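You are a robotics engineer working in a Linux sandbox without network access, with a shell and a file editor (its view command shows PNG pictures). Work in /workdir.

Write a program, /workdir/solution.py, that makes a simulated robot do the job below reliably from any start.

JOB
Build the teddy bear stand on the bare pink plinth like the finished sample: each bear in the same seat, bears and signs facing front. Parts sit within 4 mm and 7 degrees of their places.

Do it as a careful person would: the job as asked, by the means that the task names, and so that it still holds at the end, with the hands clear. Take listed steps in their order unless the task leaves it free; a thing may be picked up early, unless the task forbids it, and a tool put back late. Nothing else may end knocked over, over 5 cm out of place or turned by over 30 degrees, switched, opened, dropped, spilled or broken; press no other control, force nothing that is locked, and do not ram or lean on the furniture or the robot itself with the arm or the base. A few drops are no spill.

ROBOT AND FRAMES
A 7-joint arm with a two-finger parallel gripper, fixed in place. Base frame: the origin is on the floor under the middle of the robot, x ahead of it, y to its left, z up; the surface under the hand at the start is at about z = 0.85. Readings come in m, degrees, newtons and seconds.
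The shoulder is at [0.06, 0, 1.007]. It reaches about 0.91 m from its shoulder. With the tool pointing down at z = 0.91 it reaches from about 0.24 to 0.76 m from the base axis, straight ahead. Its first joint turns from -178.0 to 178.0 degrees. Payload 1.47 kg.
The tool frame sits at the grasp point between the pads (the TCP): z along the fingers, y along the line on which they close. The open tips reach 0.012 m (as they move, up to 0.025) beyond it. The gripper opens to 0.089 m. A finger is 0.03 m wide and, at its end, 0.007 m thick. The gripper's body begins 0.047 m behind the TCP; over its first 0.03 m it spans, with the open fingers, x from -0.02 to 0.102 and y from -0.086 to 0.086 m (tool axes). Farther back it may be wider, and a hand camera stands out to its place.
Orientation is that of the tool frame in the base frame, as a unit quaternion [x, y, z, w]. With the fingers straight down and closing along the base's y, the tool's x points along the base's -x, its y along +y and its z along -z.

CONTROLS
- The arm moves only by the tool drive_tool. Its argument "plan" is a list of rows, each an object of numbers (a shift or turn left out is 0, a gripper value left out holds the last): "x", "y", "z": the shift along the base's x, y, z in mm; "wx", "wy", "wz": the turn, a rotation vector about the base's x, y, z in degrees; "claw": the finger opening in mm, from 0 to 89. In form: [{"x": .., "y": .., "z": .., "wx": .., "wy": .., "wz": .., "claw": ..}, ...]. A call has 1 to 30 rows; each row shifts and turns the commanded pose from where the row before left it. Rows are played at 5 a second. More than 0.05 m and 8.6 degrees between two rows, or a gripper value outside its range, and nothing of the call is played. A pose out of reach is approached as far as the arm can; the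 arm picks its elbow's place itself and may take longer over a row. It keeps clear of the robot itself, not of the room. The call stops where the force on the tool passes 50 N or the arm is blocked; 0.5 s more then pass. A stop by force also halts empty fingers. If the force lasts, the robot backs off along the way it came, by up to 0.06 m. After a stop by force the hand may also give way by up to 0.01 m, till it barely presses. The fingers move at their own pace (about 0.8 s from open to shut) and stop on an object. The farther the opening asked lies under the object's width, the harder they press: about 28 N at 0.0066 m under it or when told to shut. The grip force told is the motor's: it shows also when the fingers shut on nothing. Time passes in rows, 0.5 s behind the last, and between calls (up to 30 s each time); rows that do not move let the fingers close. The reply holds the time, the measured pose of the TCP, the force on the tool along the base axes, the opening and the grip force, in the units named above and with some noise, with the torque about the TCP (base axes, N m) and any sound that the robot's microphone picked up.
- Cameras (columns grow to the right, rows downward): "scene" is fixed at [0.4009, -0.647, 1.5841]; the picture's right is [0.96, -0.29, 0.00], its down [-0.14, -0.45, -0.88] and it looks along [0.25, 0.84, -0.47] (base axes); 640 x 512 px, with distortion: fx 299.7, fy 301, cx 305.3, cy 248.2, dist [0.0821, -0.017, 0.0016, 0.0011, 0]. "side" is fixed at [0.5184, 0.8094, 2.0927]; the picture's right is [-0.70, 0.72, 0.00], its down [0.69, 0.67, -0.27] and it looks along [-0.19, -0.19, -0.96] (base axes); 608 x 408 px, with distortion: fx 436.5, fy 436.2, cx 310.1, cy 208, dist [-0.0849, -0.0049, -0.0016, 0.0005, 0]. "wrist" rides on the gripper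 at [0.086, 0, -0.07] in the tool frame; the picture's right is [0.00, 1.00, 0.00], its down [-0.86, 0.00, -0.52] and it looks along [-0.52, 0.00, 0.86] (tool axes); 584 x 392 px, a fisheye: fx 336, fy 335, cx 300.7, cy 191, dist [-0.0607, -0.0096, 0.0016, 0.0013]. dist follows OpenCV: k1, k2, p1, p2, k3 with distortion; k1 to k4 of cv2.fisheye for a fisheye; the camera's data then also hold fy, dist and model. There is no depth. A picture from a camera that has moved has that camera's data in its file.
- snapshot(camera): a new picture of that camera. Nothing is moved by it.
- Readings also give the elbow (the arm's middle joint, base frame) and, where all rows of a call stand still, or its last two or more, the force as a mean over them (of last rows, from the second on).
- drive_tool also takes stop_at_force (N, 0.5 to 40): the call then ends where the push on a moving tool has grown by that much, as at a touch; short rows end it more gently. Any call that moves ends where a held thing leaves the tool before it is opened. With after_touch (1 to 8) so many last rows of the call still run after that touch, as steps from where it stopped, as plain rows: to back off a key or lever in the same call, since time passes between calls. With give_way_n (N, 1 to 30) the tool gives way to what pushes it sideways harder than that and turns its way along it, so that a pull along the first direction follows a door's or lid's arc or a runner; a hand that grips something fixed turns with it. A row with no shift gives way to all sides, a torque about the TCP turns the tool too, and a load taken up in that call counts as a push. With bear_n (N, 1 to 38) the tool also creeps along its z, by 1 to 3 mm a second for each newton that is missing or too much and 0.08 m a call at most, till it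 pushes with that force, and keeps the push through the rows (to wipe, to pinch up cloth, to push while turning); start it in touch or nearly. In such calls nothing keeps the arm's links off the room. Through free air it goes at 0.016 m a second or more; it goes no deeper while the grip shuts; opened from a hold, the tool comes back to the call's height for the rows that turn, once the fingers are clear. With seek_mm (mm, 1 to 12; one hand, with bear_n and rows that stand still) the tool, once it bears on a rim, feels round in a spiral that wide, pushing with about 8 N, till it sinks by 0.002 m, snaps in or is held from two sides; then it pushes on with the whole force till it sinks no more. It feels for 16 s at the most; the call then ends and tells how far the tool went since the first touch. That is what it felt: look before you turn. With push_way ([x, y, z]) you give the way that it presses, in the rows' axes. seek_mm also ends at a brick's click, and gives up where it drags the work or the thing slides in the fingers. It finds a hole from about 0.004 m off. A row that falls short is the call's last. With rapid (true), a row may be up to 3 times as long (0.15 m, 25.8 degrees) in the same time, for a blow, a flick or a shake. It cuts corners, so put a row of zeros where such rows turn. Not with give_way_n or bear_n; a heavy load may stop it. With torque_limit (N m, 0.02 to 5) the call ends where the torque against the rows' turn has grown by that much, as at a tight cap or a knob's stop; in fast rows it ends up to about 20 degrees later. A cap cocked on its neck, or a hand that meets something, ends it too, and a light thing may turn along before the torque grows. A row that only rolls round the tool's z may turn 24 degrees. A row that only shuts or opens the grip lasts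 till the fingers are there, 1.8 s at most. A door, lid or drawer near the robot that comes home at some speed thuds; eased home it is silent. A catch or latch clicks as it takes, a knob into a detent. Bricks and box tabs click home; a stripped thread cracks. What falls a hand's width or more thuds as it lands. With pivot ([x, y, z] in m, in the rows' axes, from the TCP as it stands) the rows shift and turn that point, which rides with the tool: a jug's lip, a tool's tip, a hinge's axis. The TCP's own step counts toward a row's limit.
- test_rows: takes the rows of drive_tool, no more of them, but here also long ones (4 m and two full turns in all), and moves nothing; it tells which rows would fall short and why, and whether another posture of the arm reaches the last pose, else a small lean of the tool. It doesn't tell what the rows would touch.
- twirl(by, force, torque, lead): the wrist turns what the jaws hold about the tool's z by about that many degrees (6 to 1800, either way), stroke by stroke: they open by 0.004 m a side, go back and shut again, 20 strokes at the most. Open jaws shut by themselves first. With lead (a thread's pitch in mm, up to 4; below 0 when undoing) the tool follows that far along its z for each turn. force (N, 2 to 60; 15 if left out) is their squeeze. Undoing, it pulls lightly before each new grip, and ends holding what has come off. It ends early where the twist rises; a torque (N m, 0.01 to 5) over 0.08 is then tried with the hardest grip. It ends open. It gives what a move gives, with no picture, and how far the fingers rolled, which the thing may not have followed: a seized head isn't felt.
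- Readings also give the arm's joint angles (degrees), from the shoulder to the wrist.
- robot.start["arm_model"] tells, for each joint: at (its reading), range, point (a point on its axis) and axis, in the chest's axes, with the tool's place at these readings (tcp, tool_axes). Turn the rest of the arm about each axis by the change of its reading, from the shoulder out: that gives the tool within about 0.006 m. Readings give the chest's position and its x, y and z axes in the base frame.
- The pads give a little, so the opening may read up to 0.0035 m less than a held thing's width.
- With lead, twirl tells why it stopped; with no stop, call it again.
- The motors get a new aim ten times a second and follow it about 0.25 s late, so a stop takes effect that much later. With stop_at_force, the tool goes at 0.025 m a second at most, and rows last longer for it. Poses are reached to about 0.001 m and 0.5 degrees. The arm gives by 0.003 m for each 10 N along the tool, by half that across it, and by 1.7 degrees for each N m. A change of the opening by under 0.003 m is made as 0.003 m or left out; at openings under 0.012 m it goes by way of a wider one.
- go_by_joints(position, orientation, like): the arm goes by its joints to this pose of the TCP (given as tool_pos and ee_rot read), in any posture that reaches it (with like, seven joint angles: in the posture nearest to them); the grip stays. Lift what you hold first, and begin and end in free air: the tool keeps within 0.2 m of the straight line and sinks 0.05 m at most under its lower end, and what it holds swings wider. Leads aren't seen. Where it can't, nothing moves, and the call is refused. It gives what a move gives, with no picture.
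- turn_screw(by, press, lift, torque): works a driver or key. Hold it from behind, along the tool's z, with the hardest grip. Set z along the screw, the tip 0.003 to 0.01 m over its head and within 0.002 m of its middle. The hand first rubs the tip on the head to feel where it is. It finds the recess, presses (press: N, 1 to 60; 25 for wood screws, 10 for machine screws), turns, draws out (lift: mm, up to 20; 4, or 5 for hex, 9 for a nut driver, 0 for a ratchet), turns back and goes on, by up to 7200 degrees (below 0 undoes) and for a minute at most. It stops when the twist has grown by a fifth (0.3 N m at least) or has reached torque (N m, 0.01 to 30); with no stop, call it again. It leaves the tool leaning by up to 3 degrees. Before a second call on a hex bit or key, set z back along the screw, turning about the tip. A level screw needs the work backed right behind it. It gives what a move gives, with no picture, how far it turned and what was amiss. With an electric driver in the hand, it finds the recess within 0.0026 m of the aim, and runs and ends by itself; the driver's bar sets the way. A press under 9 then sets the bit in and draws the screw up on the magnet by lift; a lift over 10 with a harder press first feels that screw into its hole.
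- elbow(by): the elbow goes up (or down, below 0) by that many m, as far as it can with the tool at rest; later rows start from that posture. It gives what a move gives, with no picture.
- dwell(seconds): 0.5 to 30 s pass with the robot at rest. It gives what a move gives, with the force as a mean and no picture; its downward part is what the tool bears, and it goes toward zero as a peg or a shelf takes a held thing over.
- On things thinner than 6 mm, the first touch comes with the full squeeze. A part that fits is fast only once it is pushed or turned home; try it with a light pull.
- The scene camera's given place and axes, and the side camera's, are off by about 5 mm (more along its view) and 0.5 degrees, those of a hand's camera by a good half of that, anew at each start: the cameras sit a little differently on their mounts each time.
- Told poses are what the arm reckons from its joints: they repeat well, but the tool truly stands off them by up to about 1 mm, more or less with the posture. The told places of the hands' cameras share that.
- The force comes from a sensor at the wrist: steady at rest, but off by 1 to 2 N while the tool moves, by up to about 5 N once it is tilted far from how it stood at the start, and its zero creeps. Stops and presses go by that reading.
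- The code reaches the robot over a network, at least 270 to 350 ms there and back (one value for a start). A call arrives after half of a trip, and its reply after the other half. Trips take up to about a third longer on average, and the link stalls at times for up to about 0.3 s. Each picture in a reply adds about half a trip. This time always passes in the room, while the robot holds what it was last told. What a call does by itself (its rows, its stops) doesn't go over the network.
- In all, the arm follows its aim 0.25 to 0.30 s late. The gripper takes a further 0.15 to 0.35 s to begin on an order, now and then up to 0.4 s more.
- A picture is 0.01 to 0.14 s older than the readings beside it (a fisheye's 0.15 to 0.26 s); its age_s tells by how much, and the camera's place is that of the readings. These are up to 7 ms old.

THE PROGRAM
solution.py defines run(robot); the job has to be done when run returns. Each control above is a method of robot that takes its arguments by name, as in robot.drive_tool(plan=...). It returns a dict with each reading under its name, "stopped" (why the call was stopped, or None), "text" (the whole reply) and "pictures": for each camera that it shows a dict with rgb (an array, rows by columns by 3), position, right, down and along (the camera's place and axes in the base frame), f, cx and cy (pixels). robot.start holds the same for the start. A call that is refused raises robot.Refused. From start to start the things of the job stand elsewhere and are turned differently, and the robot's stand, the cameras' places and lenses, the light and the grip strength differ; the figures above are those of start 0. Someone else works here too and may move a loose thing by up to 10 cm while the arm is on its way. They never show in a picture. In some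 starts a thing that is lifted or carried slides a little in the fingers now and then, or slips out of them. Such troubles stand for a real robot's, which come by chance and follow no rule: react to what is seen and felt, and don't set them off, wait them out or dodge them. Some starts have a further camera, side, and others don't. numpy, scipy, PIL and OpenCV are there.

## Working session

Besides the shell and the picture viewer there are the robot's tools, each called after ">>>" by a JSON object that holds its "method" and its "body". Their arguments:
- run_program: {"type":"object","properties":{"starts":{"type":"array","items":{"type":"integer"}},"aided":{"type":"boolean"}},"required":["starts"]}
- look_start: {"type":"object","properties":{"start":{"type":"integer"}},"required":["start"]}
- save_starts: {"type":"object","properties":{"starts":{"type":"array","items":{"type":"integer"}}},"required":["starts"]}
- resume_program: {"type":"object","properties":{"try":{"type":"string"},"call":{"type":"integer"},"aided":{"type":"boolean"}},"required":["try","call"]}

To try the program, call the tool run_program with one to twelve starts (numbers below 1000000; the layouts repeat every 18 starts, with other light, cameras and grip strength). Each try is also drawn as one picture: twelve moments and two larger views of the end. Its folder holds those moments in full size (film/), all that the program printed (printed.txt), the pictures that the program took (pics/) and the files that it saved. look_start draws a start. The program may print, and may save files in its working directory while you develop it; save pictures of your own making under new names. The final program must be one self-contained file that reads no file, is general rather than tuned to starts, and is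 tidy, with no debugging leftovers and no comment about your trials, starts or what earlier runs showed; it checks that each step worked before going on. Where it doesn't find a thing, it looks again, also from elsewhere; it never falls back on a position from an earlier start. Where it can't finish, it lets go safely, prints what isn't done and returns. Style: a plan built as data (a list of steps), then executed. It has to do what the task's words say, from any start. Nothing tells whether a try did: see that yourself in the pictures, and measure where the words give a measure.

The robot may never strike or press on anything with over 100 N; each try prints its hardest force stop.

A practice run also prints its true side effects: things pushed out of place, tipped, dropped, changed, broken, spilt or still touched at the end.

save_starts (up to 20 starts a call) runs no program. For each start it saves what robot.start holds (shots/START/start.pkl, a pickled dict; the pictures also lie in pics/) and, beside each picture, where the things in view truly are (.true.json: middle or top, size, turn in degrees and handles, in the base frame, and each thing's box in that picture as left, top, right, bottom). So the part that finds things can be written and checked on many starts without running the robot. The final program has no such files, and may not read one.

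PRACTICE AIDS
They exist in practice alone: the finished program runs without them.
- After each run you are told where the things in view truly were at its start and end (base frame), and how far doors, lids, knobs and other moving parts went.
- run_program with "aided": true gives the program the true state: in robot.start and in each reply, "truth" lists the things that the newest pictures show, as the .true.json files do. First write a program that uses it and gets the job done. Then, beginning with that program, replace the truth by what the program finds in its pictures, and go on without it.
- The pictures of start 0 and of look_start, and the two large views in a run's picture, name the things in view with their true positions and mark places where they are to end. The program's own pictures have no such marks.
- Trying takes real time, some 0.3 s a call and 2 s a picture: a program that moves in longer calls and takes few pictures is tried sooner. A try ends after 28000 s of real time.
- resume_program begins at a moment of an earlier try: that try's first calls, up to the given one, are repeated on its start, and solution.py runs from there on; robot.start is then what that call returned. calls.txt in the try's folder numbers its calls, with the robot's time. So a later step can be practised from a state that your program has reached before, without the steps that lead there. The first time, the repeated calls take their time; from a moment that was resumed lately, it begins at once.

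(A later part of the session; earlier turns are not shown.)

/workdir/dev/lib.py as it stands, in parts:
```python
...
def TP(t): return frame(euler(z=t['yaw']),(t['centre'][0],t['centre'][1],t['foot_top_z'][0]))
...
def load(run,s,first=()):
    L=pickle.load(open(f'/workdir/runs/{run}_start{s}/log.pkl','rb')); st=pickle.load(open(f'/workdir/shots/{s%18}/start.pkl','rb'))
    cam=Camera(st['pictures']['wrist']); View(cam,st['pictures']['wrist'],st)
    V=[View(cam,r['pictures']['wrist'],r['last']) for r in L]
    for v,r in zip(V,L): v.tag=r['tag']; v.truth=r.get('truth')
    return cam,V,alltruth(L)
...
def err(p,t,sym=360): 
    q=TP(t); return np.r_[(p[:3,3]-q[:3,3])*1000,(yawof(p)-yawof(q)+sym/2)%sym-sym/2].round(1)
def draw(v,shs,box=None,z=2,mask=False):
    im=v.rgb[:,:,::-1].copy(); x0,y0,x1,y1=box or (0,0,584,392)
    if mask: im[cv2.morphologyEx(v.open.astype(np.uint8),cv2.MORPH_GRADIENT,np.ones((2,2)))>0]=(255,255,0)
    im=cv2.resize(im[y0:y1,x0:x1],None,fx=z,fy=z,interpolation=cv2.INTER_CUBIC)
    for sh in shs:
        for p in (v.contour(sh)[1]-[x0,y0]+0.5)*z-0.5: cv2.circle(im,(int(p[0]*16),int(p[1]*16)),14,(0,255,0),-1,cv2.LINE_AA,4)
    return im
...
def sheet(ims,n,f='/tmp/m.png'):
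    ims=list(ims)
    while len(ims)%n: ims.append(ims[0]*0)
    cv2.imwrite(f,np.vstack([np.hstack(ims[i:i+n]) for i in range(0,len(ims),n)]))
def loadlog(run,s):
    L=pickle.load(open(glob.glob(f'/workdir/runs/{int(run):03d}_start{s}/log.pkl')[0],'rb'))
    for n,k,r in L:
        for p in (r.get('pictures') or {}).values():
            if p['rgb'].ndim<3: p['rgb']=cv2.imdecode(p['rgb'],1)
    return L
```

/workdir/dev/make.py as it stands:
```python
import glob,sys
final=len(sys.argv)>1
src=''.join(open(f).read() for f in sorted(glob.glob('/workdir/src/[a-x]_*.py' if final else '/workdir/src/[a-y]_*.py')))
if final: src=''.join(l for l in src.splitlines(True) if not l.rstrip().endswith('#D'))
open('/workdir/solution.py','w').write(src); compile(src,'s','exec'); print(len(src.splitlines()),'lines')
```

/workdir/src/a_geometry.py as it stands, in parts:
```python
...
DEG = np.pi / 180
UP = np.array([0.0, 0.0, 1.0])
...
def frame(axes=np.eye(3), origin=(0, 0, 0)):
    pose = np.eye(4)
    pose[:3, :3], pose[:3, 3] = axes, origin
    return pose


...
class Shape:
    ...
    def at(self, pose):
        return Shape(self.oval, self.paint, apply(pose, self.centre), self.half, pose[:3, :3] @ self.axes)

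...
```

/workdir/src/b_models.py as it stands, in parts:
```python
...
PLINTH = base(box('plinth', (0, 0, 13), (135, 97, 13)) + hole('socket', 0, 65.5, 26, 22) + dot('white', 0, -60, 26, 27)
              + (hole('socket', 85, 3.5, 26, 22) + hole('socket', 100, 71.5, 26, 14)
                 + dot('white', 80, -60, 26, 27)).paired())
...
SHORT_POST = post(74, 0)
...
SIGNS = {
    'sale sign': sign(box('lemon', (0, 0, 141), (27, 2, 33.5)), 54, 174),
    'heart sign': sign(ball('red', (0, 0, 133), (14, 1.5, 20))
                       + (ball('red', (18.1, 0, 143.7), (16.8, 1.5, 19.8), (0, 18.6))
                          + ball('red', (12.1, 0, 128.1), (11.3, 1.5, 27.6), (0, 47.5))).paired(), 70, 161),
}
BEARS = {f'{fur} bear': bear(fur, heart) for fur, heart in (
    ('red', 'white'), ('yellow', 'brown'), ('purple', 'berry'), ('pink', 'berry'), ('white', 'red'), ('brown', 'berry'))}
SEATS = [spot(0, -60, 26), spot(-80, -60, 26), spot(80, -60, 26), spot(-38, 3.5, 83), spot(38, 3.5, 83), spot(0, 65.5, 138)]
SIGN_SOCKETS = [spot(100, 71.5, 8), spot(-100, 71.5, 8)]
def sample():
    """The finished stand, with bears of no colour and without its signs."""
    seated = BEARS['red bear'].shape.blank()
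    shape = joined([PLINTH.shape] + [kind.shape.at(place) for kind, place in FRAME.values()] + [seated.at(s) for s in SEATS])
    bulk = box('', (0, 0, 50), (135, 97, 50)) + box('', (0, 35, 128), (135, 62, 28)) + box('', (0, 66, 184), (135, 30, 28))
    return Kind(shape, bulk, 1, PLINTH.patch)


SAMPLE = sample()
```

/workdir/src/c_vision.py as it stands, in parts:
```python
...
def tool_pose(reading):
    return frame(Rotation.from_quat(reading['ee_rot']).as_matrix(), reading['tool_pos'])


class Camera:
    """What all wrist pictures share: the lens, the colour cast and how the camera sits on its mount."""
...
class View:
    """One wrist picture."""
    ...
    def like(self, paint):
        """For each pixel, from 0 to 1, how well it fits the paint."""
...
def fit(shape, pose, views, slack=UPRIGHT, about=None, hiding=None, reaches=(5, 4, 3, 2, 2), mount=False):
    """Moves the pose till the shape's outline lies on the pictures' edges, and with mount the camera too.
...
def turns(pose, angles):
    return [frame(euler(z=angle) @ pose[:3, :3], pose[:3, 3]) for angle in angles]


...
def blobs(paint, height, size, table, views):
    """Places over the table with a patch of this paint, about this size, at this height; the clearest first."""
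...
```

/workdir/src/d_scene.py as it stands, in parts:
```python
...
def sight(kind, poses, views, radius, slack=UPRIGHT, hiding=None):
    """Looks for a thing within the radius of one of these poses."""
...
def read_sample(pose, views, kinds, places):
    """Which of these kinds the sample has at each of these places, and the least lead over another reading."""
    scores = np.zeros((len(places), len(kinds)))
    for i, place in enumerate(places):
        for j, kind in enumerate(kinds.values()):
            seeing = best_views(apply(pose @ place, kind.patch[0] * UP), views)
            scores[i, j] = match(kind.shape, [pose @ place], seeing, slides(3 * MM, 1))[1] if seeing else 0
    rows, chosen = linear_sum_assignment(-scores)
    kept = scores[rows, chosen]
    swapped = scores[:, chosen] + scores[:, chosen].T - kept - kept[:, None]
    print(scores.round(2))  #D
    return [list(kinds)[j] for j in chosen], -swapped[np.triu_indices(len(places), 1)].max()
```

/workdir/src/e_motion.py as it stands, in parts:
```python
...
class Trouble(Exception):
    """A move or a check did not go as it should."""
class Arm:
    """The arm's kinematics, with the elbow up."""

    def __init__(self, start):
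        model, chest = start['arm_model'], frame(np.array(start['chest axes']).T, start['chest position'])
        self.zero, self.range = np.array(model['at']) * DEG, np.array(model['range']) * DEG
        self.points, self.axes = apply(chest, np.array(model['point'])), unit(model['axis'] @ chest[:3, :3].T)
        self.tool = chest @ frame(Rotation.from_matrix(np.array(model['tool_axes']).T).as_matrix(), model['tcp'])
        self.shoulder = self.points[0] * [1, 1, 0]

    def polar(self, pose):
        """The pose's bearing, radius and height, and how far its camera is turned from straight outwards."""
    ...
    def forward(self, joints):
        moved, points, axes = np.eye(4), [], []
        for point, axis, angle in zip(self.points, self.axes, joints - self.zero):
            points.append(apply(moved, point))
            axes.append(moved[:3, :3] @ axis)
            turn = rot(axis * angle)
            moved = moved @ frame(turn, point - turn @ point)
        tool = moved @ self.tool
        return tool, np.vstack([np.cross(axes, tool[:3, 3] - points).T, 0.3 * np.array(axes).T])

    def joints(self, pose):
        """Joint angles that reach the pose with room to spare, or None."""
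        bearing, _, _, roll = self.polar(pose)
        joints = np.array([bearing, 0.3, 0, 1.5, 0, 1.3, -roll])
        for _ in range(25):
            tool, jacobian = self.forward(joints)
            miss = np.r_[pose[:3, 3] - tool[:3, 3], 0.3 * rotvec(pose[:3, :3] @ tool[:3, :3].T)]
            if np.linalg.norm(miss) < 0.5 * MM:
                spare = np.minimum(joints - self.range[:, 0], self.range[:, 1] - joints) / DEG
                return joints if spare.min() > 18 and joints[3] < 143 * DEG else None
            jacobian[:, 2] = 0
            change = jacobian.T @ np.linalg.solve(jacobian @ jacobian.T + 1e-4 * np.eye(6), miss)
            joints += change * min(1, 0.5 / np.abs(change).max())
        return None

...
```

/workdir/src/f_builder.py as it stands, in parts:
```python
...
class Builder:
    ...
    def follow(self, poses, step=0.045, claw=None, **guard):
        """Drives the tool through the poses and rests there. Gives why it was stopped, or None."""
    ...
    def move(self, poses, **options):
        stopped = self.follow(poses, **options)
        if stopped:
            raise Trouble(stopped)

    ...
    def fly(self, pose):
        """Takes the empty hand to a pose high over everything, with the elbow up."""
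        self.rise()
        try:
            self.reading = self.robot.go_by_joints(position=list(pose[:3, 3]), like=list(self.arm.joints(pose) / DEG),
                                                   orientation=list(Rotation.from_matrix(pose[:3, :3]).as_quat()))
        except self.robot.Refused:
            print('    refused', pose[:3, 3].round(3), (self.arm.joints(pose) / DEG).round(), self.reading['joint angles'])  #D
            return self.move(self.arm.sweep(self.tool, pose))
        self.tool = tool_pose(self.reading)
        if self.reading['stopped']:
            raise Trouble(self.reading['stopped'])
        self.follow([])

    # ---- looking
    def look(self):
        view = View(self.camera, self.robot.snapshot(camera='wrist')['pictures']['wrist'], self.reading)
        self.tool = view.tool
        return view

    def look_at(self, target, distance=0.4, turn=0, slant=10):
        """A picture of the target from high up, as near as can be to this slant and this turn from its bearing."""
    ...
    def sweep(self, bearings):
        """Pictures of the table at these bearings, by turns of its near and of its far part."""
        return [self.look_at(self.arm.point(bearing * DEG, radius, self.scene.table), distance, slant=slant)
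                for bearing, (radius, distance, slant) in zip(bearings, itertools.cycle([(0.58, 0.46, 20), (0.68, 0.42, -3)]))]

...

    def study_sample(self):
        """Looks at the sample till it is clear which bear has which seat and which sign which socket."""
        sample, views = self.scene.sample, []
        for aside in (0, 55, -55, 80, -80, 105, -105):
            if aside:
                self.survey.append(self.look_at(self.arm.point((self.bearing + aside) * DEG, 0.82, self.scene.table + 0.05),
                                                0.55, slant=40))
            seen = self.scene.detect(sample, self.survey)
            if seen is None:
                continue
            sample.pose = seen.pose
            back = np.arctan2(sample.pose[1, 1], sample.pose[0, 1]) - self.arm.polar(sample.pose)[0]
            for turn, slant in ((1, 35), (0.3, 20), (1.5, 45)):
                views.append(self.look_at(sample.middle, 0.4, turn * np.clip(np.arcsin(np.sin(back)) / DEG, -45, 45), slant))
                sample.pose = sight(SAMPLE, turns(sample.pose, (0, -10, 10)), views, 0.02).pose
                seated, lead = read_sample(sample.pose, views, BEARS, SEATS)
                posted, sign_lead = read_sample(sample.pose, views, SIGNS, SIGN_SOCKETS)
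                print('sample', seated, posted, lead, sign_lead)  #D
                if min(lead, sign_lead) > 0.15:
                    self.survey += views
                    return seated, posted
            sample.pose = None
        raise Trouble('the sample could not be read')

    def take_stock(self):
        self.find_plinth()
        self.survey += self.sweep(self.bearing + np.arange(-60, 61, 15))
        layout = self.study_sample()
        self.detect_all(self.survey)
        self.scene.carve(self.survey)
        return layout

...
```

View /workdir/runs/011_start0/film.png

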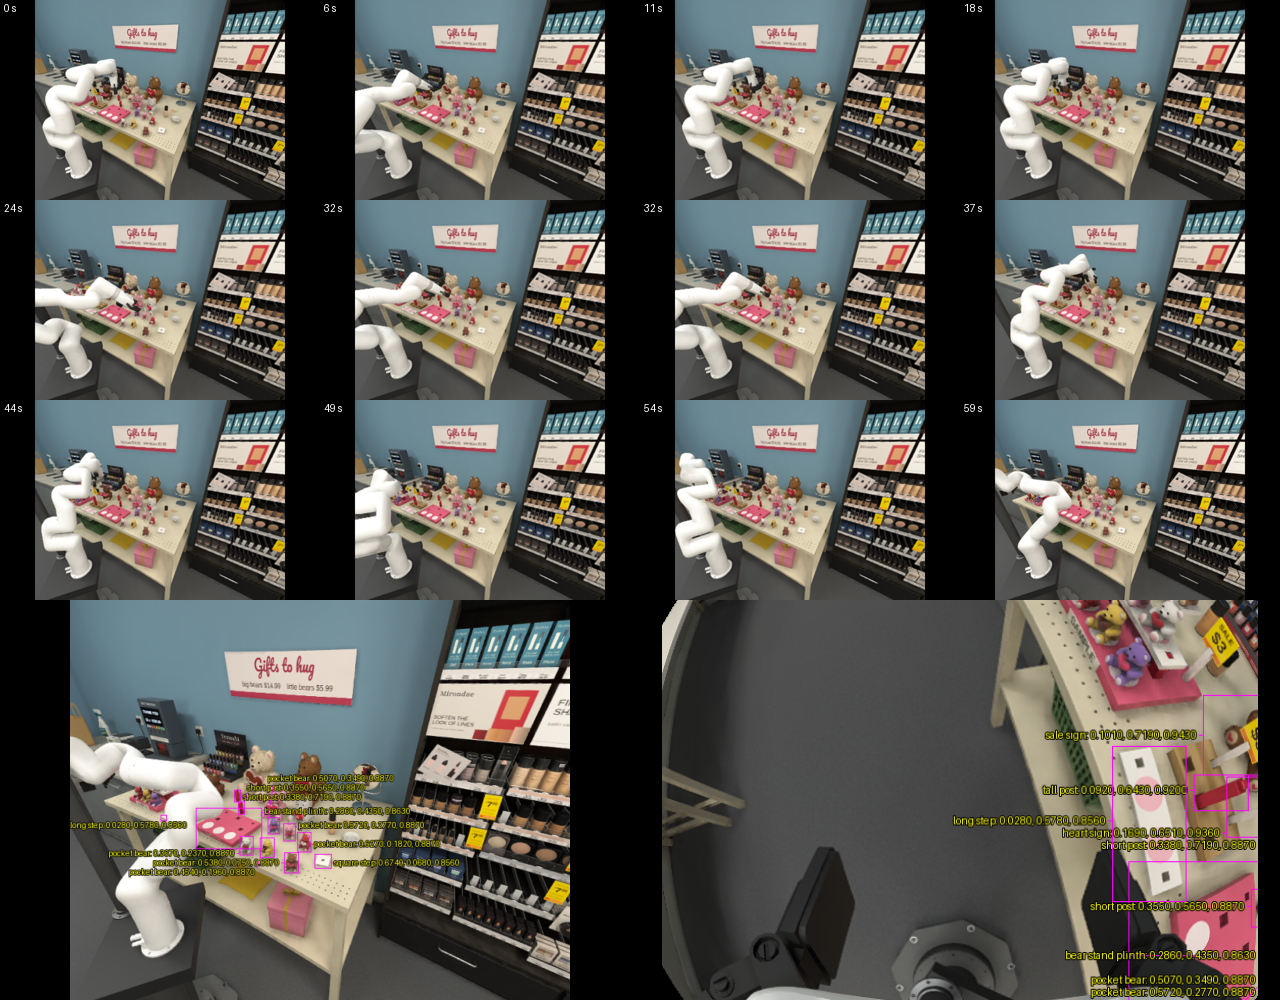

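View /workdir/shots/0/pics/000_side.png

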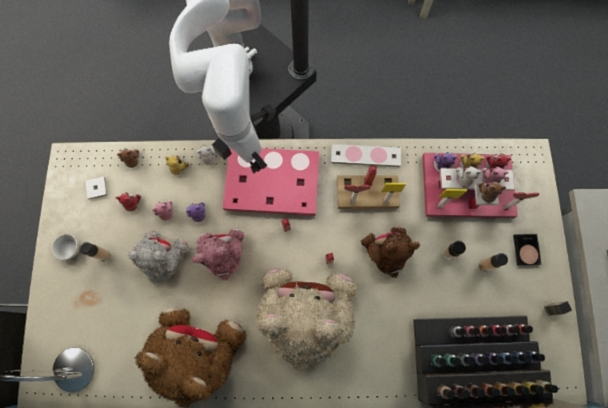

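```bash
cd /workdir && cat > /tmp/a.py <<'EOF'
exec(open('/workdir/dev/lib.py').read())
for s in range(18):
    st=pickle.load(open(f'/workdir/shots/{s}/start.pkl','rb'))
    print(s,np.array(st['pictures']['scene']['position']),np.array(st['tool_pos']),np.array(st['joint angles']).round(),np.array(st['arm_model']['point'][0]),st['chest position'])
L=pickle.load(open('/workdir/runs/007_start0/log.pkl','rb'))
for r in L: print(r['tag'],np.array(r['last']['tool_pos']),r['last']['joint angles'])
EOF
python /tmp/a.py
```

```text
0 [ 0.401 -0.647  1.584] [0.335 0.416 1.119] [  56.    5.    0.   86.   -0.   89. -124.] [0.06 0.   0.  ] [0.0001, -0.0, 1.0071]
1 [0.221 0.649 1.583] [0.223 0.406 1.196] [  67.   -3.    1.   82.    0.  101. -112.] [0.06 0.   0.  ] [0.0, -0.0, 1.007]
2 [ 0.4   -0.647  1.583] [0.379 0.099 1.201] [  84.  -34.  -39.   98.  -22.  108. -138.] [0.06 0.   0.  ] [-0.0001, 0.0002, 1.0069]
3 [ 0.221 -0.647  1.425] [0.35  0.303 1.147] [  45.  -10.    1.   98.    0.   92. -134.] [0.06 0.   0.  ] [0.0001, 0.0001, 1.0071]
4 [-0.483  1.085  1.481] [0.374 0.264 1.132] [  42.  -12.   -2.  102.   -0.   90. -140.] [0.06 0.   0.  ] [0.0, 0.0002, 1.007]
5 [-0.859  0.42   1.304] [0.392 0.245 1.198] [  38.   -7.   -1.   86.   -0.  101. -144.] [0.06 0.   0.  ] [-0.0001, -0.0, 1.0069]
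6 [ 0.897 -0.472  1.317] [0.306 0.208 1.177] [  47.  -26.   -5.  107.   -2.   99. -138.] [0.06 0.   0.  ] [0.0001, -0.0001, 1.0071]
7 [0.221 0.649 1.423] [0.396 0.239 1.183] [  36.   -8.   -1.   90.   -0.   98. -145.] [0.06 0.   0.  ] [0.0002, -0.0, 1.0068]
8 [0.401 0.648 1.583] [0.32  0.012 1.184] [-83. -59.  32. 109.  32. 121. 133.] [0.06 0.   0.  ] [-0.0001, -0.0001, 1.007]
9 [0.4   0.648 1.423] [0.233 0.4   1.166] [  66.   -5.    1.   90.    0.   95. -114.] [0.06 0.   0.  ] [-0.0, 0.0001, 1.0071]
10 [ 1.276 -0.46   1.495] [0.191 0.342 1.21 ] [  69.  -15.    0.   92.    0.  103. -111.] [0.06 0.   0.  ] [0.0002, -0.0, 1.0072]
11 [-0.681  0.723  1.381] [0.32  0.015 1.203] [-83. -56.  32. 104.  31. 123. 134.] [0.06 0.   0.  ] [0.0001, -0.0, 1.0068]
12 [0.221 0.5   1.583] [0.427 0.166 1.156] [  75.  -17.  -41.   98.  -11.   95. -146.] [0.06 0.   0.  ] [-0.0001, 0.0001, 1.007]
13 [-0.157  1.454  1.405] [0.468 0.257 1.116] [  29.    2.    4.   90.   -0.   88. -148.] [0.06 0.   0.  ] [0.0002, -0.0002, 1.007]
14 [ 1.031 -1.143  1.712] [0.348 0.277 1.123] [  42.  -14.    1.  106.    0.   88. -136.] [0.06 0.   0.  ] [-0.0, -0.0, 1.0069]
15 [0.051 0.648 1.583] [0.464 0.264 1.17 ] [  24.    5.   10.   77.   -1.   98. -146.] [0.06 0.   0.  ] [-0.0001, 0.0, 1.007]
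16 [ 0.22  -0.497  1.425] [0.47  0.253 1.117] [  28.    2.    4.   90.   -0.   88. -148.] [0.06 0.   0.  ] [-0.0, -0.0, 1.0069]
17 [ 0.384 -0.59   1.365] [0.386 0.292 1.143] [  41.   -6.    1.   95.    0.   91. -138.] [0.06 0.   0.  ] [-0.0001, 0.0001, 1.007]
survey [ 0.47  -0.161  1.16 ] [-20.7, -38.5, -0.7, 140.0, -0.8, 32.4, 0.5]
survey [ 0.695 -0.083  1.181] [-13.0, 17.0, 7.3, 68.7, -2.7, 70.6, 1.9]
survey [0.496 0.05  1.159] [-4.5, -39.1, 9.0, 139.8, 12.5, 33.5, -9.5]
survey [0.659 0.225 1.181] [1.5, 17.9, 25.3, 69.1, -9.5, 70.6, 4.9]
survey [0.423 0.249 1.159] [8.7, -41.2, 20.5, 138.8, 28.0, 36.5, -20.5]
survey [0.483 0.48  1.181] [14.5, 21.4, 46.9, 69.1, -19.2, 71.7, 9.7]
survey [0.263 0.39  1.16 ] [22.0, -45.6, 29.8, 137.2, 42.9, 43.0, -31.4]
survey [0.209 0.623 1.179] [33.7, 28.0, 64.8, 67.8, -32.0, 75.4, 15.5]
survey [0.056 0.439 1.161] [38.9, -50.8, 35.5, 136.0, 53.0, 49.6, -37.8]
survey [-0.1   0.62  1.18] [69.2, 22.7, 49.8, 68.2, -21.6, 72.9, 10.7]
survey [-0.151  0.388  1.16 ] [-7.5, 51.6, 143.3, 135.5, -54.8, 51.1, 39.1]
survey [-0.301  0.444  1.174] [33.0, 18.1, 108.4, 98.8, -26.9, 57.4, 18.0]
calib [0.269 0.401 1.093] [60.5, -24.0, 1.7, 128.4, 1.2, 50.9, -1.0]
calib [0.323 0.424 1.083] [58.6, 3.2, 1.9, 94.6, -5.0, 81.3, 78.7]
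calib [0.255 0.458 1.084] [54.4, 3.0, 10.7, 94.7, 4.3, 81.4, -78.2]
```

```bash
cd /workdir && cat > /tmp/a.py <<'EOF'
exec(open('/workdir/dev/lib.py').read())
ims=[]
for s in range(18):
    st=pickle.load(open(f'/workdir/shots/{s}/start.pkl','rb'))
    p=st['pictures'].get('side')
    if p is None: continue
    im=p['rgb'][:,:,::-1].copy(); R=np.array([p['right'],p['down'],p['along']]); 
    def pr(x):
        c=R@(np.array(x)-p['position']); return tuple(cv2.projectPoints(c[None,None],np.zeros(3),np.zeros(3),np.array([[p['f'],0,p['cx']],[0,p['fy'],p['cy']],[0,0,1]]),np.array(p['dist']))[0].ravel().astype(int))
    for x in np.arange(-.3,.31,.1):
        for y in np.arange(-.3,.31,.1): cv2.circle(im,pr([x,y,0.74]),2,(0,255,0) if abs(x)+abs(y)>.01 else (0,0,255),-1)
    cv2.line(im,pr([0,0,.74]),pr([.3,0,.74]),(0,0,255),1); cv2.putText(im,str(s),(5,25),0,1,(0,255,255),2)
    ims.append(cv2.resize(im,(500,340)))
print(len(ims)); sheet(ims[:9],3)
EOF
python /tmp/a.py
```

```text
18
```

View /tmp/m.png

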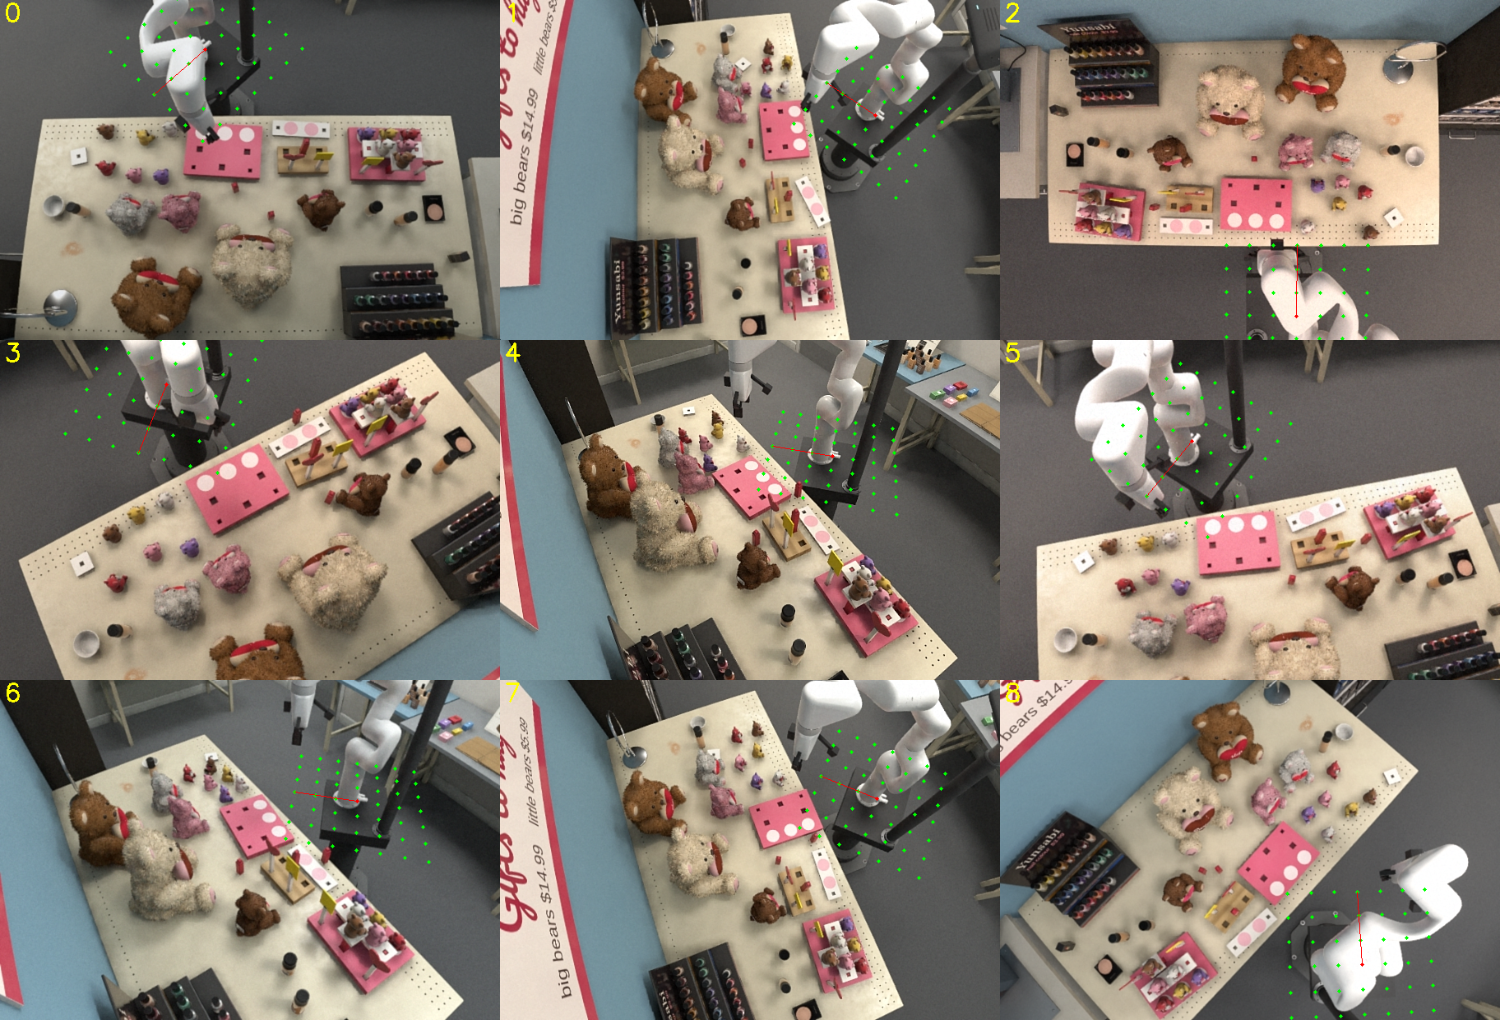

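```bash
cd /workdir && python - <<'EOF'
p='src/e_motion.py'; s=open(p).read()
s=s.replace('''    """The arm's kinematics, with the elbow up."""
''','''    """The arm's kinematics, with the elbow up."""
    MAST = np.array([-0.13, 0.17])  # the post on the robot's own stand
''')
s=s.replace("return tool, np.vstack([np.cross(axes, tool[:3, 3] - points).T, 0.3 * np.array(axes).T])","return tool, np.array(points), np.array(axes)")
s=s.replace("tool, jacobian = self.forward(joints)","tool, points, axes = self.forward(joints)")
s=s.replace('''                return joints if spare.min() > 18 and joints[3] < 143 * DEG else None
''','''                from_mast = np.linalg.norm(points[3:, :2] - self.MAST, axis=1).min()
                return joints if spare.min() > 18 and joints[3] < 143 * DEG and from_mast > 0.14 else None
            jacobian = np.vstack([np.cross(axes, tool[:3, 3] - points).T, 0.3 * axes.T])
''')
open(p,'w').write(s)
p='src/f_builder.py'; s=open(p).read()
s=s.replace('''            return self.move(self.arm.sweep(self.tool, pose))
        self.tool = tool_pose(self.reading)
        if self.reading['stopped']:
            raise Trouble(self.reading['stopped'])
        self.follow([])
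''','''            self.move(self.arm.sweep(self.tool, pose))
        self.tool = tool_pose(self.reading)
        if self.reading['stopped']:
            raise Trouble(self.reading['stopped'])
        self.follow([])
''')
open(p,'w').write(s)
EOF
python dev/make.py; python - <<'EOF'
exec(open('/workdir/dev/lib.py').read())
st=pickle.load(open('/workdir/shots/0/start.pkl','rb')); a=Arm(st); print(a.points, a.tool[:3,3])
EOF
```

```text
1280 lines
[[0.06  0.    1.007]
 [0.06  0.    1.007]
 [0.075 0.022 1.299]
 [0.104 0.066 1.294]
 [0.294 0.352 1.366]
 [0.294 0.352 1.366]
 [0.336 0.415 1.269]] [0.336 0.415 1.119]
```

>>> {"method": "run_program", "body": {"starts": [0], "aided": true}}

```text
start 0: the program ran to its end; ended at 103 s after 59 calls; force stops 0; side effects: none; picture: runs/012_start0/film.png
truly, at the start (base frame, m): bear stand plinth middle [0.286, 0.435, 0.863], turned -49.0 degrees; short post middle [0.338, 0.719, 0.887], turned 58.0 degrees; short post middle [0.355, 0.565, 0.887], turned 158.0 degrees; tall post middle [0.092, 0.643, 0.92], turned -45.0 degrees; long step middle [0.028, 0.578, 0.856], turned -49.0 degrees; square step middle [0.674, 0.068, 0.856], turned 59.0 degrees; heart sign middle [0.169, 0.651, 0.936], turned -45.0 degrees; sale sign middle [0.101, 0.719, 0.943], turned -45.0 degrees; pocket bear middle [0.538, 0.075, 0.887], turned -31.0 degrees; pocket bear middle [0.572, 0.277, 0.887], turned -25.0 degrees; pocket bear middle [0.367, 0.237, 0.887], turned -29.0 degrees; pocket bear middle [0.627, 0.182, 0.887], turned -53.0 degrees; pocket bear middle [0.454, 0.196, 0.887], turned -79.0 degrees; pocket bear middle [0.507, 0.349, 0.887], turned -26.0 degrees; little teddy bear middle [0.539, 0.495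, 0.907]; little teddy bear middle [0.671, 0.378, 0.907]
truly, at the end (base frame, m): bear stand plinth middle [0.286, 0.435, 0.863], turned -49.0 degrees; short post middle [0.338, 0.719, 0.887], turned 58.0 degrees; short post middle [0.355, 0.565, 0.887], turned 158.0 degrees; tall post middle [0.092, 0.643, 0.92], turned -45.0 degrees; long step middle [0.028, 0.578, 0.856], turned -49.0 degrees; square step middle [0.674, 0.068, 0.856], turned 59.0 degrees; heart sign middle [0.169, 0.651, 0.936], turned -45.0 degrees; sale sign middle [0.101, 0.719, 0.943], turned -45.0 degrees; pocket bear middle [0.538, 0.075, 0.887], turned -31.0 degrees; pocket bear middle [0.572, 0.277, 0.887], turned -25.0 degrees; pocket bear middle [0.367, 0.237, 0.887], turned -29.0 degrees; pocket bear middle [0.627, 0.182, 0.887], turned -53.0 degrees; pocket bear middle [0.454, 0.196, 0.887], turned -79.0 degrees; pocket bear middle [0.507, 0.349, 0.887], turned -26.0 degrees
cpu 9 pics 19 Trouble('the sample could not be read')
```

```bash
cd /workdir; cat runs/012_start0/debug.txt | grep -v '^  \[pic' | cut -c1-200
```

```text
    route 0.0 1.13 0.01
    plinth [0.311 0.446 0.876] 0.74 0.89
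plinth [0.28562433 0.4348132  0.84898462] 0.88375115 [ 0.33788023  2.09383264 -2.88272508]
    sample [0.297 0.473 0.876] 0.35 0.52
    sample [-0.04   0.797  0.876] 0.1 0
    sample [0.297 0.473 0.876] 0.35 0.52
    sample [-0.04   0.797  0.876] 0.1 0
    sample [0.297 0.473 0.876] 0.35 0.52
    sample [-0.04   0.797  0.876] 0.1 0
    sample [0.297 0.473 0.876] 0.35 0.52
    sample [-0.04   0.797  0.876] 0.1 0
    sample [0.297 0.473 0.876] 0.35 0.52
    sample [-0.04   0.797  0.876] 0.1 0
    sample [0.297 0.473 0.876] 0.35 0.52
    sample [-0.04   0.797  0.876] 0.1 0
    sample [0.297 0.473 0.876] 0.35 0.52
    sample [-0.04   0.797  0.876] 0.1 0
Traceback (most recent call last):
  File "solution.py", line 1246, in run
    Builder(robot).run()
    ~~~~~~~~~~~~~~~~~~^^
  File "solution.py", line 1237, in run
    for step in make_plan(*self.take_stock()):
                           ~~~~~~~~~~~~~~~^^
  File "solution.py", line 1107, in take_stock
    layout = self.study_sample()
  File "solution.py", line 1102, in study_sample
    raise Trouble('the sample could not be read')
<run_path>.Trouble: the sample could not be read
```

```bash
cd /workdir && cat >> dev/lib.py <<'EOF'
def views(run,s):
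    L=loadlog(run,s); st=L[0][2]; cam=Camera(st['pictures']['wrist']); View(cam,st['pictures']['wrist'],st); V=[]; last=st
    for i,(n,k,r) in enumerate(L[1:],1):
        if n=='snapshot':
            v=View(cam,r['pictures']['wrist'],last); v.truth=r.get('truth'); v.call=i; v.last=last; V.append(v)
        elif 'tool_pos' in r: last=r
    return cam,V,L
def calib(cam,V,s):
    T=json.load(open(f'/workdir/shots/{s%18}/pics/000_side.true.json'))['things']; t=[t for t in T if 'plinth' in t['name']][0]
    return fit(PLINTH.shape,TP(t),V[1:4],reaches=(10,6,4,3,2,2),mount=True)
import json
def pics(V,ix,n=4,z=.7): sheet([cv2.putText(cv2.resize(V[i].rgb[:,:,::-1],None,fx=z,fy=z),str(i),(5,20),0,.7,(0,255,255),2) for i in ix],n)
EOF
python - <<'EOF'
exec(open('/workdir/dev/lib.py').read())
cam,V,L=views(12,0); pics(V,range(7,19))
EOF
```

```text
(no output)
```

View /tmp/m.png

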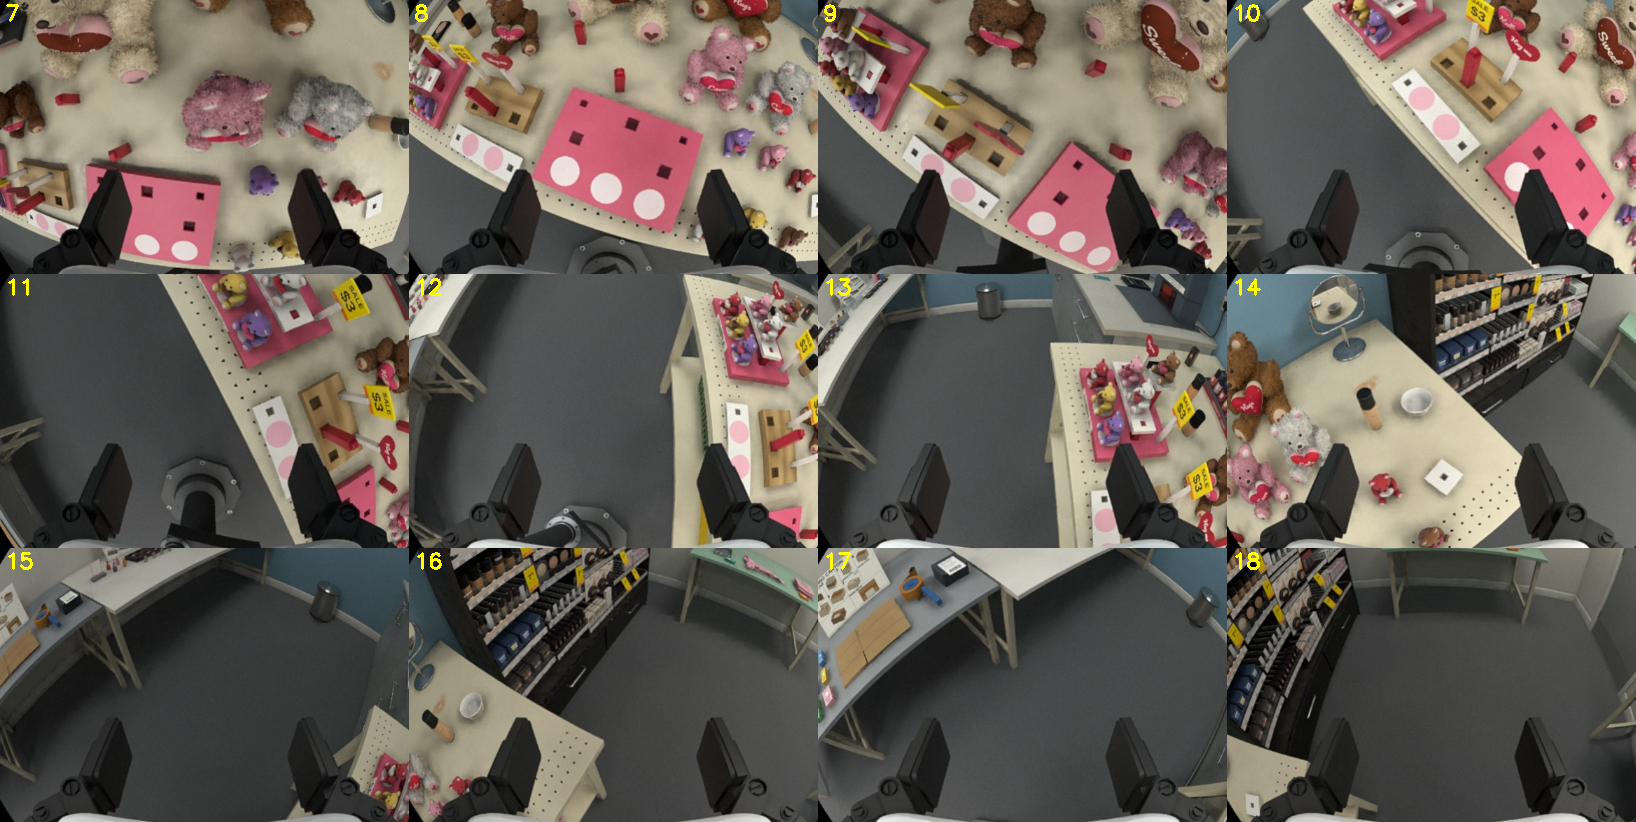

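```bash
cd /workdir && cat > /tmp/a.py <<'EOF'
exec(open('/workdir/dev/lib.py').read())
cam,V,L=views(12,0); print(calib(cam,V,0)[0][:3,3])
T=json.load(open(f'/workdir/shots/0/pics/000_side.true.json'))['things']; t=[t for t in T if 'sample' in t['name']][0]
c=blobs('plinth',0.026,0.054,0.85,V[1:13]); print(c)
ims=[]
for vs in ([13],[12],[11],[12,13]):
    vs=[V[i] for i in vs]; t0=time.time()
    pose=frame(origin=c[1]-0.026*UP)
    for r,ang in ((0.15,range(0,360,20)),(0.04,range(-20,21,10))):
        s=sight(SAMPLE,turns(pose,ang),vs,r); pose=s.pose
        print(err(pose,t),s.colour,s.outline,time.time()-t0)
    print(read_sample(pose,vs,BEARS,SEATS),read_sample(pose,vs,SIGNS,SIGN_SOCKETS))
    ims.append(draw(vs[0],[SAMPLE.shape.at(pose)],z=1))
sheet(ims,2)
EOF
python /tmp/a.py
```

```text
[0.286 0.435 0.85 ]Traceback (most recent call last):
  File "/tmp/a.py", line 3, in <module>
    T=json.load(open(f'/workdir/shots/0/pics/000_side.true.json'))['things']; t=[t for t in T if 'sample' in t['name']][0]
                                                                                ~~~~~~~~~~~~~~~~~~~~~~~~~~~~~~~~~~~~~~~^^^
IndexError: list index out of range
```

```bash
cd /workdir && sed -i "s/^T=json.*/t=dict(centre=[-0.117,0.865,0.956],yaw=-47,foot_top_z=[0.85,1])/" /tmp/a.py && python /tmp/a.py
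```

```text
[0.286 0.435 0.85 ]
[[ 0.297  0.473  0.876]
 [-0.04   0.797  0.876]]
[-0.5  1.   0.   0.3] 0.4033461505599693 0.64461523 0.25202131271362305
[-0.6  1.   0.1  0.3] 0.40045561988605144 0.64537424 0.3455026149749756
[[-0.15  0.45 -0.1  -0.15 -0.13 -0.03]
 [ 0.35 -0.13 -0.08 -0.1  -0.11 -0.07]
 [-0.15 -0.14  0.45 -0.1  -0.17 -0.06]
 [-0.13 -0.13  0.1   0.52 -0.24  0.1 ]
 [-0.11 -0.13 -0.03 -0.05  0.26 -0.03]
 [-0.1  -0.07  0.13  0.13 -0.27  0.57]]
[[0.56 0.13]
 [0.04 0.33]]
(['yellow bear', 'red bear', 'purple bear', 'pink bear', 'white bear', 'brown bear'], np.float64(0.8299629689485193)) (['sale sign', 'heart sign'], np.float64(0.7256456235881731))
[-0.4  1.8  0.   0.3] 0.4932751559768193 0.6962437 0.22184443473815918
[-0.4  1.7  0.   0.3] 0.49279251957067927 0.69504607 0.3116185665130615
[[-0.14  0.44 -0.09 -0.14 -0.13 -0.02]
 [ 0.35 -0.14 -0.1  -0.13 -0.13 -0.09]
 [-0.14 -0.14  0.47 -0.1  -0.16 -0.04]
 [-0.13 -0.13  0.09  0.5  -0.28  0.09]
 [-0.13 -0.13 -0.04 -0.06  0.22 -0.04]
 [-0.1  -0.09  0.11  0.11 -0.27  0.54]]
[[ 0.54  0.15]
 [-0.02  0.24]]
(['yellow bear', 'red bear', 'purple bear', 'pink bear', 'white bear', 'brown bear'], np.float64(0.8285250870193456)) (['sale sign', 'heart sign'], np.float64(0.6524915619795245))
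[ 86.6  54.5  -0.  102.8] 0.10099665651402949 0.14982162 0.218186616897583
[ 87.   23.5  -0.  122.3] 0.131233134835666 0.11902927 0.31263160705566406
[[-0.11 -0.11 -0.14 -0.13 -0.02 -0.14]
 [-0.13 -0.13 -0.13 -0.12 -0.13 -0.13]
 [-0.1  -0.11 -0.1  -0.1  -0.1  -0.1 ]
 [-0.14 -0.16 -0.13 -0.11 -0.2  -0.13]
 [ 0.    0.    0.    0.    0.    0.  ]
 [ 0.    0.    0.    0.    0.    0.  ]]
[[ 0.    0.  ]
 [-0.04 -0.06]]
(['white bear', 'red bear', 'brown bear', 'pink bear', 'yellow bear', 'purple bear'], np.float64(-0.0)) (['heart sign', 'sale sign'], np.float64(0.01547436578865205))
[-0.5  1.3  0.1  0.3] 0.4483953138700395 0.6717925 0.3074040412902832
[-0.5  1.2  0.2  0.3] 0.44757941929760453 0.6723151 0.48186445236206055
[[-0.15  0.44 -0.1  -0.15 -0.13 -0.03]
 [ 0.35 -0.13 -0.1  -0.12 -0.13 -0.08]
 [-0.15 -0.14  0.46 -0.1  -0.16 -0.05]
 [-0.13 -0.13  0.09  0.51 -0.27  0.09]
 [-0.12 -0.13 -0.04 -0.06  0.23 -0.04]
 [-0.1  -0.08  0.12  0.12 -0.27  0.55]]
[[0.56 0.14]
 [0.01 0.28]]
(['yellow bear', 'red bear', 'purple bear', 'pink bear', 'white bear', 'brown bear'], np.float64(0.834272734620915)) (['sale sign', 'heart sign'], np.float64(0.6818680911054046))
```

```bash
cd /workdir && python - <<'EOF'
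p='src/f_builder.py'; s=open(p).read()
old=s[s.index("    def study_sample(self):"):s.index("    def take_stock(self):")]
new='''    def study_sample(self, point):
        """Which bear has which seat and which sign which socket, if the sample stands near this point; else None."""
        pose, views = frame(origin=(*point[:2], self.scene.table)), []
        for turn, slant in ((0, 35), (35, 25), (-35, 45)):
            views.append(self.look_at(pose[:3, 3] + 0.08 * UP, 0.42, turn, slant))
            seen = sight(SAMPLE, turns(pose, range(0, 360, 20)), views, 0.15)
            if seen.sure:
                pose = seen.pose
                seated, lead = read_sample(pose, views, BEARS, SEATS)
                posted, sign_lead = read_sample(pose, views, SIGNS, SIGN_SOCKETS)
                print('sample', seated, posted, lead, sign_lead, seen.colour, seen.outline)  #D
                if min(lead, sign_lead) > 0.25:
                    self.scene.sample.pose = pose
                    self.survey += views
                    return seated, posted
        return None

    def find_sample(self):
        for aside in (0, 55, -55, 90, -90):
            if aside:
                far = self.arm.point(np.clip(self.bearing + aside, -120, 120) * DEG, 0.85, self.scene.table)
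                self.survey.append(self.look_at(far, 0.55, slant=40))
            for point in blobs('plinth', *SAMPLE.patch, self.scene.table, self.survey)[:3]:
                layout = np.linalg.norm(point - self.scene.plinth.middle) > 0.18 and self.study_sample(point)
                if layout:
                    return layout
        raise Trouble('the sample could not be read')

'''
s=s.replace(old,new).replace("layout = self.study_sample()","layout = self.find_sample()")
open(p,'w').write(s)
p='src/d_scene.py'; s=open(p).read()
s=s.replace("    print(scores.round(2))  #D\n","")
open(p,'w').write(s)
EOF
python dev/make.py
```

```text
1283 lines
```

>>> {"method": "run_program", "body": {"starts": [0], "aided": true}}

```text
start 0: the program ran to its end; ended at 85 s after 51 calls; force stops 0; side effects: none; picture: runs/013_start0/film.png
truly, at the start (base frame, m): bear stand plinth middle [0.286, 0.435, 0.863], turned -49.0 degrees; short post middle [0.338, 0.719, 0.887], turned 58.0 degrees; short post middle [0.355, 0.565, 0.887], turned 158.0 degrees; tall post middle [0.092, 0.643, 0.92], turned -45.0 degrees; long step middle [0.028, 0.578, 0.856], turned -49.0 degrees; square step middle [0.674, 0.068, 0.856], turned 59.0 degrees; heart sign middle [0.169, 0.651, 0.936], turned -45.0 degrees; sale sign middle [0.101, 0.719, 0.943], turned -45.0 degrees; pocket bear middle [0.538, 0.075, 0.887], turned -31.0 degrees; pocket bear middle [0.572, 0.277, 0.887], turned -25.0 degrees; pocket bear middle [0.367, 0.237, 0.887], turned -29.0 degrees; pocket bear middle [0.627, 0.182, 0.887], turned -53.0 degrees; pocket bear middle [0.454, 0.196, 0.887], turned -79.0 degrees; pocket bear middle [0.507, 0.349, 0.887], turned -26.0 degrees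; little teddy bear middle [0.539, 0.495, 0.907]; little teddy bear middle [0.671, 0.378, 0.907]
truly, at the end (base frame, m): bear stand plinth middle [0.286, 0.435, 0.863], turned -49.0 degrees; short post middle [0.338, 0.719, 0.887], turned 58.0 degrees; short post middle [0.355, 0.565, 0.887], turned 158.0 degrees; tall post middle [0.092, 0.643, 0.92], turned -45.0 degrees; long step middle [0.028, 0.578, 0.856], turned -49.0 degrees; square step middle [0.674, 0.068, 0.856], turned 59.0 degrees; heart sign middle [0.169, 0.651, 0.936], turned -45.0 degrees; sale sign middle [0.101, 0.719, 0.943], turned -45.0 degrees; pocket bear middle [0.538, 0.075, 0.887], turned -31.0 degrees; pocket bear middle [0.572, 0.277, 0.887], turned -25.0 degrees; pocket bear middle [0.367, 0.237, 0.887], turned -29.0 degrees; pocket bear middle [0.627, 0.182, 0.887], turned -53.0 degrees; pocket bear middle [0.454, 0.196, 0.887], turned -79.0 degrees; pocket bear middle [0.507, 0.349, 0.887], turned -26.0 degrees; little teddy bear middle [0.205, 0.826, 0.904]; big teddy bear middle [0.506, 0.788, 0.961]
cpu 12 pics 16 Trouble('the left post is not where it was')
```

```bash
cd /workdir; cat runs/013_start0/debug.txt | cut -c1-200
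```

```text
    route 0.0 1.13 0.01
  [pic 0 call 5]
    plinth [0.311 0.446 0.876] 0.73 0.91
  [pic 1 call 8]
  [pic 2 call 11]
  [pic 3 call 14]
plinth [0.28547634 0.43472543 0.84913172] 0.8879399 [ 0.17217988  2.04756401 -2.96442988]
  [pic 4 call 17]
  [pic 5 call 20]
  [pic 6 call 23]
  [pic 7 call 26]
  [pic 8 call 29]
  [pic 9 call 32]
  [pic 10 call 35]
  [pic 11 call 38]
  [pic 12 call 41]
  [pic 13 call 44]
sample ['yellow bear', 'red bear', 'purple bear', 'pink bear', 'white bear', 'brown bear'] ['sale sign', 'heart sign'] 0.8653289480661375 0.7338332841185988 0.4792163911455784 0.6490292
    holder [0.137 0.632 0.874] 0.5 0.65
    left post [0.338 0.718 0.887] 0.57 0.78
    right post [0.634 0.182 0.887] 0.35 0.28
    right post [0.354 0.566 0.887] 0.51 0.9
    long step [0.865 0.15  0.862] 0.07 0
    long step [0.671 0.07  0.862] 0.01 0
    long step [0.706 0.406 0.862] -0.02 0
    long step [-0.027  0.636  0.862] 0.56 0.77
    tall post [0.09  0.642 0.92 ] 0.44 0.56
    tall post [0.102 1.09  0.92 ] -0.03 0
    tall post [-0.154  1.074  0.92 ] -0.02 0
    tall post [0.198 0.986 0.92 ] -0.08 0
    tall post [0.634 0.354 0.92 ] 0.06 0
    tall post [0.726 0.606 0.92 ] 0.04 0
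    tall post [0.626 0.182 0.92 ] 0.14 0.24
    square step [0.862 0.152 0.862] 0.4 0.31
    square step [0.673 0.069 0.862] 0.69 0.8
    sale sign [0.102 0.726 0.996] 0.52 0.64
    heart sign [0.182 0.638 0.996] 0.42 0.57
    heart sign [0.166 0.882 0.996] 0.34 0.08
    heart sign [0.074 0.974 0.996] 0.31 0.19
    heart sign [0.622 0.638 0.996] 0.07 0
    heart sign [0.69  0.642 0.996] -0.02 0
    heart sign [0.722 0.59  0.996] 0.04 0
    heart sign [-0.154  1.03   0.996] 0.19 0.29
    heart sign [0.602 0.282 0.996] 0.21 0.19
    heart sign [0.122 0.918 0.996] 0.25 0.07
    red bear [0.63  0.186 0.89 ] 0.37 0.61
    red bear [0.23  1.014 0.89 ] -0.03 0
    red bear [0.65  0.366 0.89 ] 0.11 0.17
    red bear [0.726 0.734 0.89 ] 0.04 0
    red bear [0.638 0.666 0.89 ] -0.09 0
    yellow bear [0.458 0.198 0.89 ] 0.58 0.59
    purple bear [0.506 0.354 0.89 ] 0.59 0.68
    pink bear [0.57  0.282 0.89 ] 0.59 0.53
    white bear [0.846 0.154 0.89 ] 0.41 0.39
    white bear [0.366 0.238 0.89 ] 0.45 0.47
    white bear [0.098 0.51  0.89 ] 0.31 0.19
    white bear [-0.014  0.63   0.89 ] 0.3 0.19
    white bear [0.61  0.394 0.89 ] 0.18 0.24
    white bear [0.646 0.318 0.89 ] 0.18 0.25
    white bear [0.238 1.09  0.89 ] 0.08 0
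    white bear [-0.21   0.978  0.89 ] 0.08 0
    brown bear [0.542 0.078 0.89 ] 0.62 0.67
left post 61.4
    grip 0.17 [0.012  0.0117] lean 24 w 0.02 roll [-13, -30]
    route 0.0 1.13 0.01
  [pic 14 call 48]
    check left post 0.65 0.52 [1.700e-03 1.842e+00] TRUE off [-1.8 -1.7 -0. ] yaw 0.2 tilt 0
  [pic 15 call 51]
    check left post 0.08 0.4 [5.00e-04 5.59e-01] TRUE off [-1.9 -2.2 -0.1] yaw 0.7 tilt 0
Traceback (most recent call last):
  File "solution.py", line 1249, in run
    Builder(robot).run()
    ~~~~~~~~~~~~~~~~~~^^
  File "solution.py", line 1242, in run
    self.do(step)
    ~~~~~~~^^^^^^
  File "solution.py", line 1237, in do
    self.put(inv(plinth) @ self.pick(thing, [plinth @ place for place in places]))
                           ~~~~~~~~~^^^^^^^^^^^^^^^^^^^^^^^^^^^^^^^^^^^^^^^^^^^^^
  File "solution.py", line 1181, in pick
    raise Trouble(f'the {thing.name} is not where it was')
<run_path>.Trouble: the left post is not where it was
```

```bash
cd /workdir && python - <<'EOF'
exec(open('/workdir/dev/lib.py').read())
cam,V,L=views(13,0); calib(cam,V,0)
ims=[]
for i in (14,15):
    t=[t for t in V[i].truth if t['name']=='short post' and t['centre'][1]>0.7][0]
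    ims.append(draw(V[i],[SHORT_POST.shape.at(TP(t))],z=1,mask=True))
for i in (14,15): ims.append(cv2.cvtColor((V[i].like('red')*255).astype(np.uint8),8))
sheet(ims,2)
EOF
```

```text
(no output)
```

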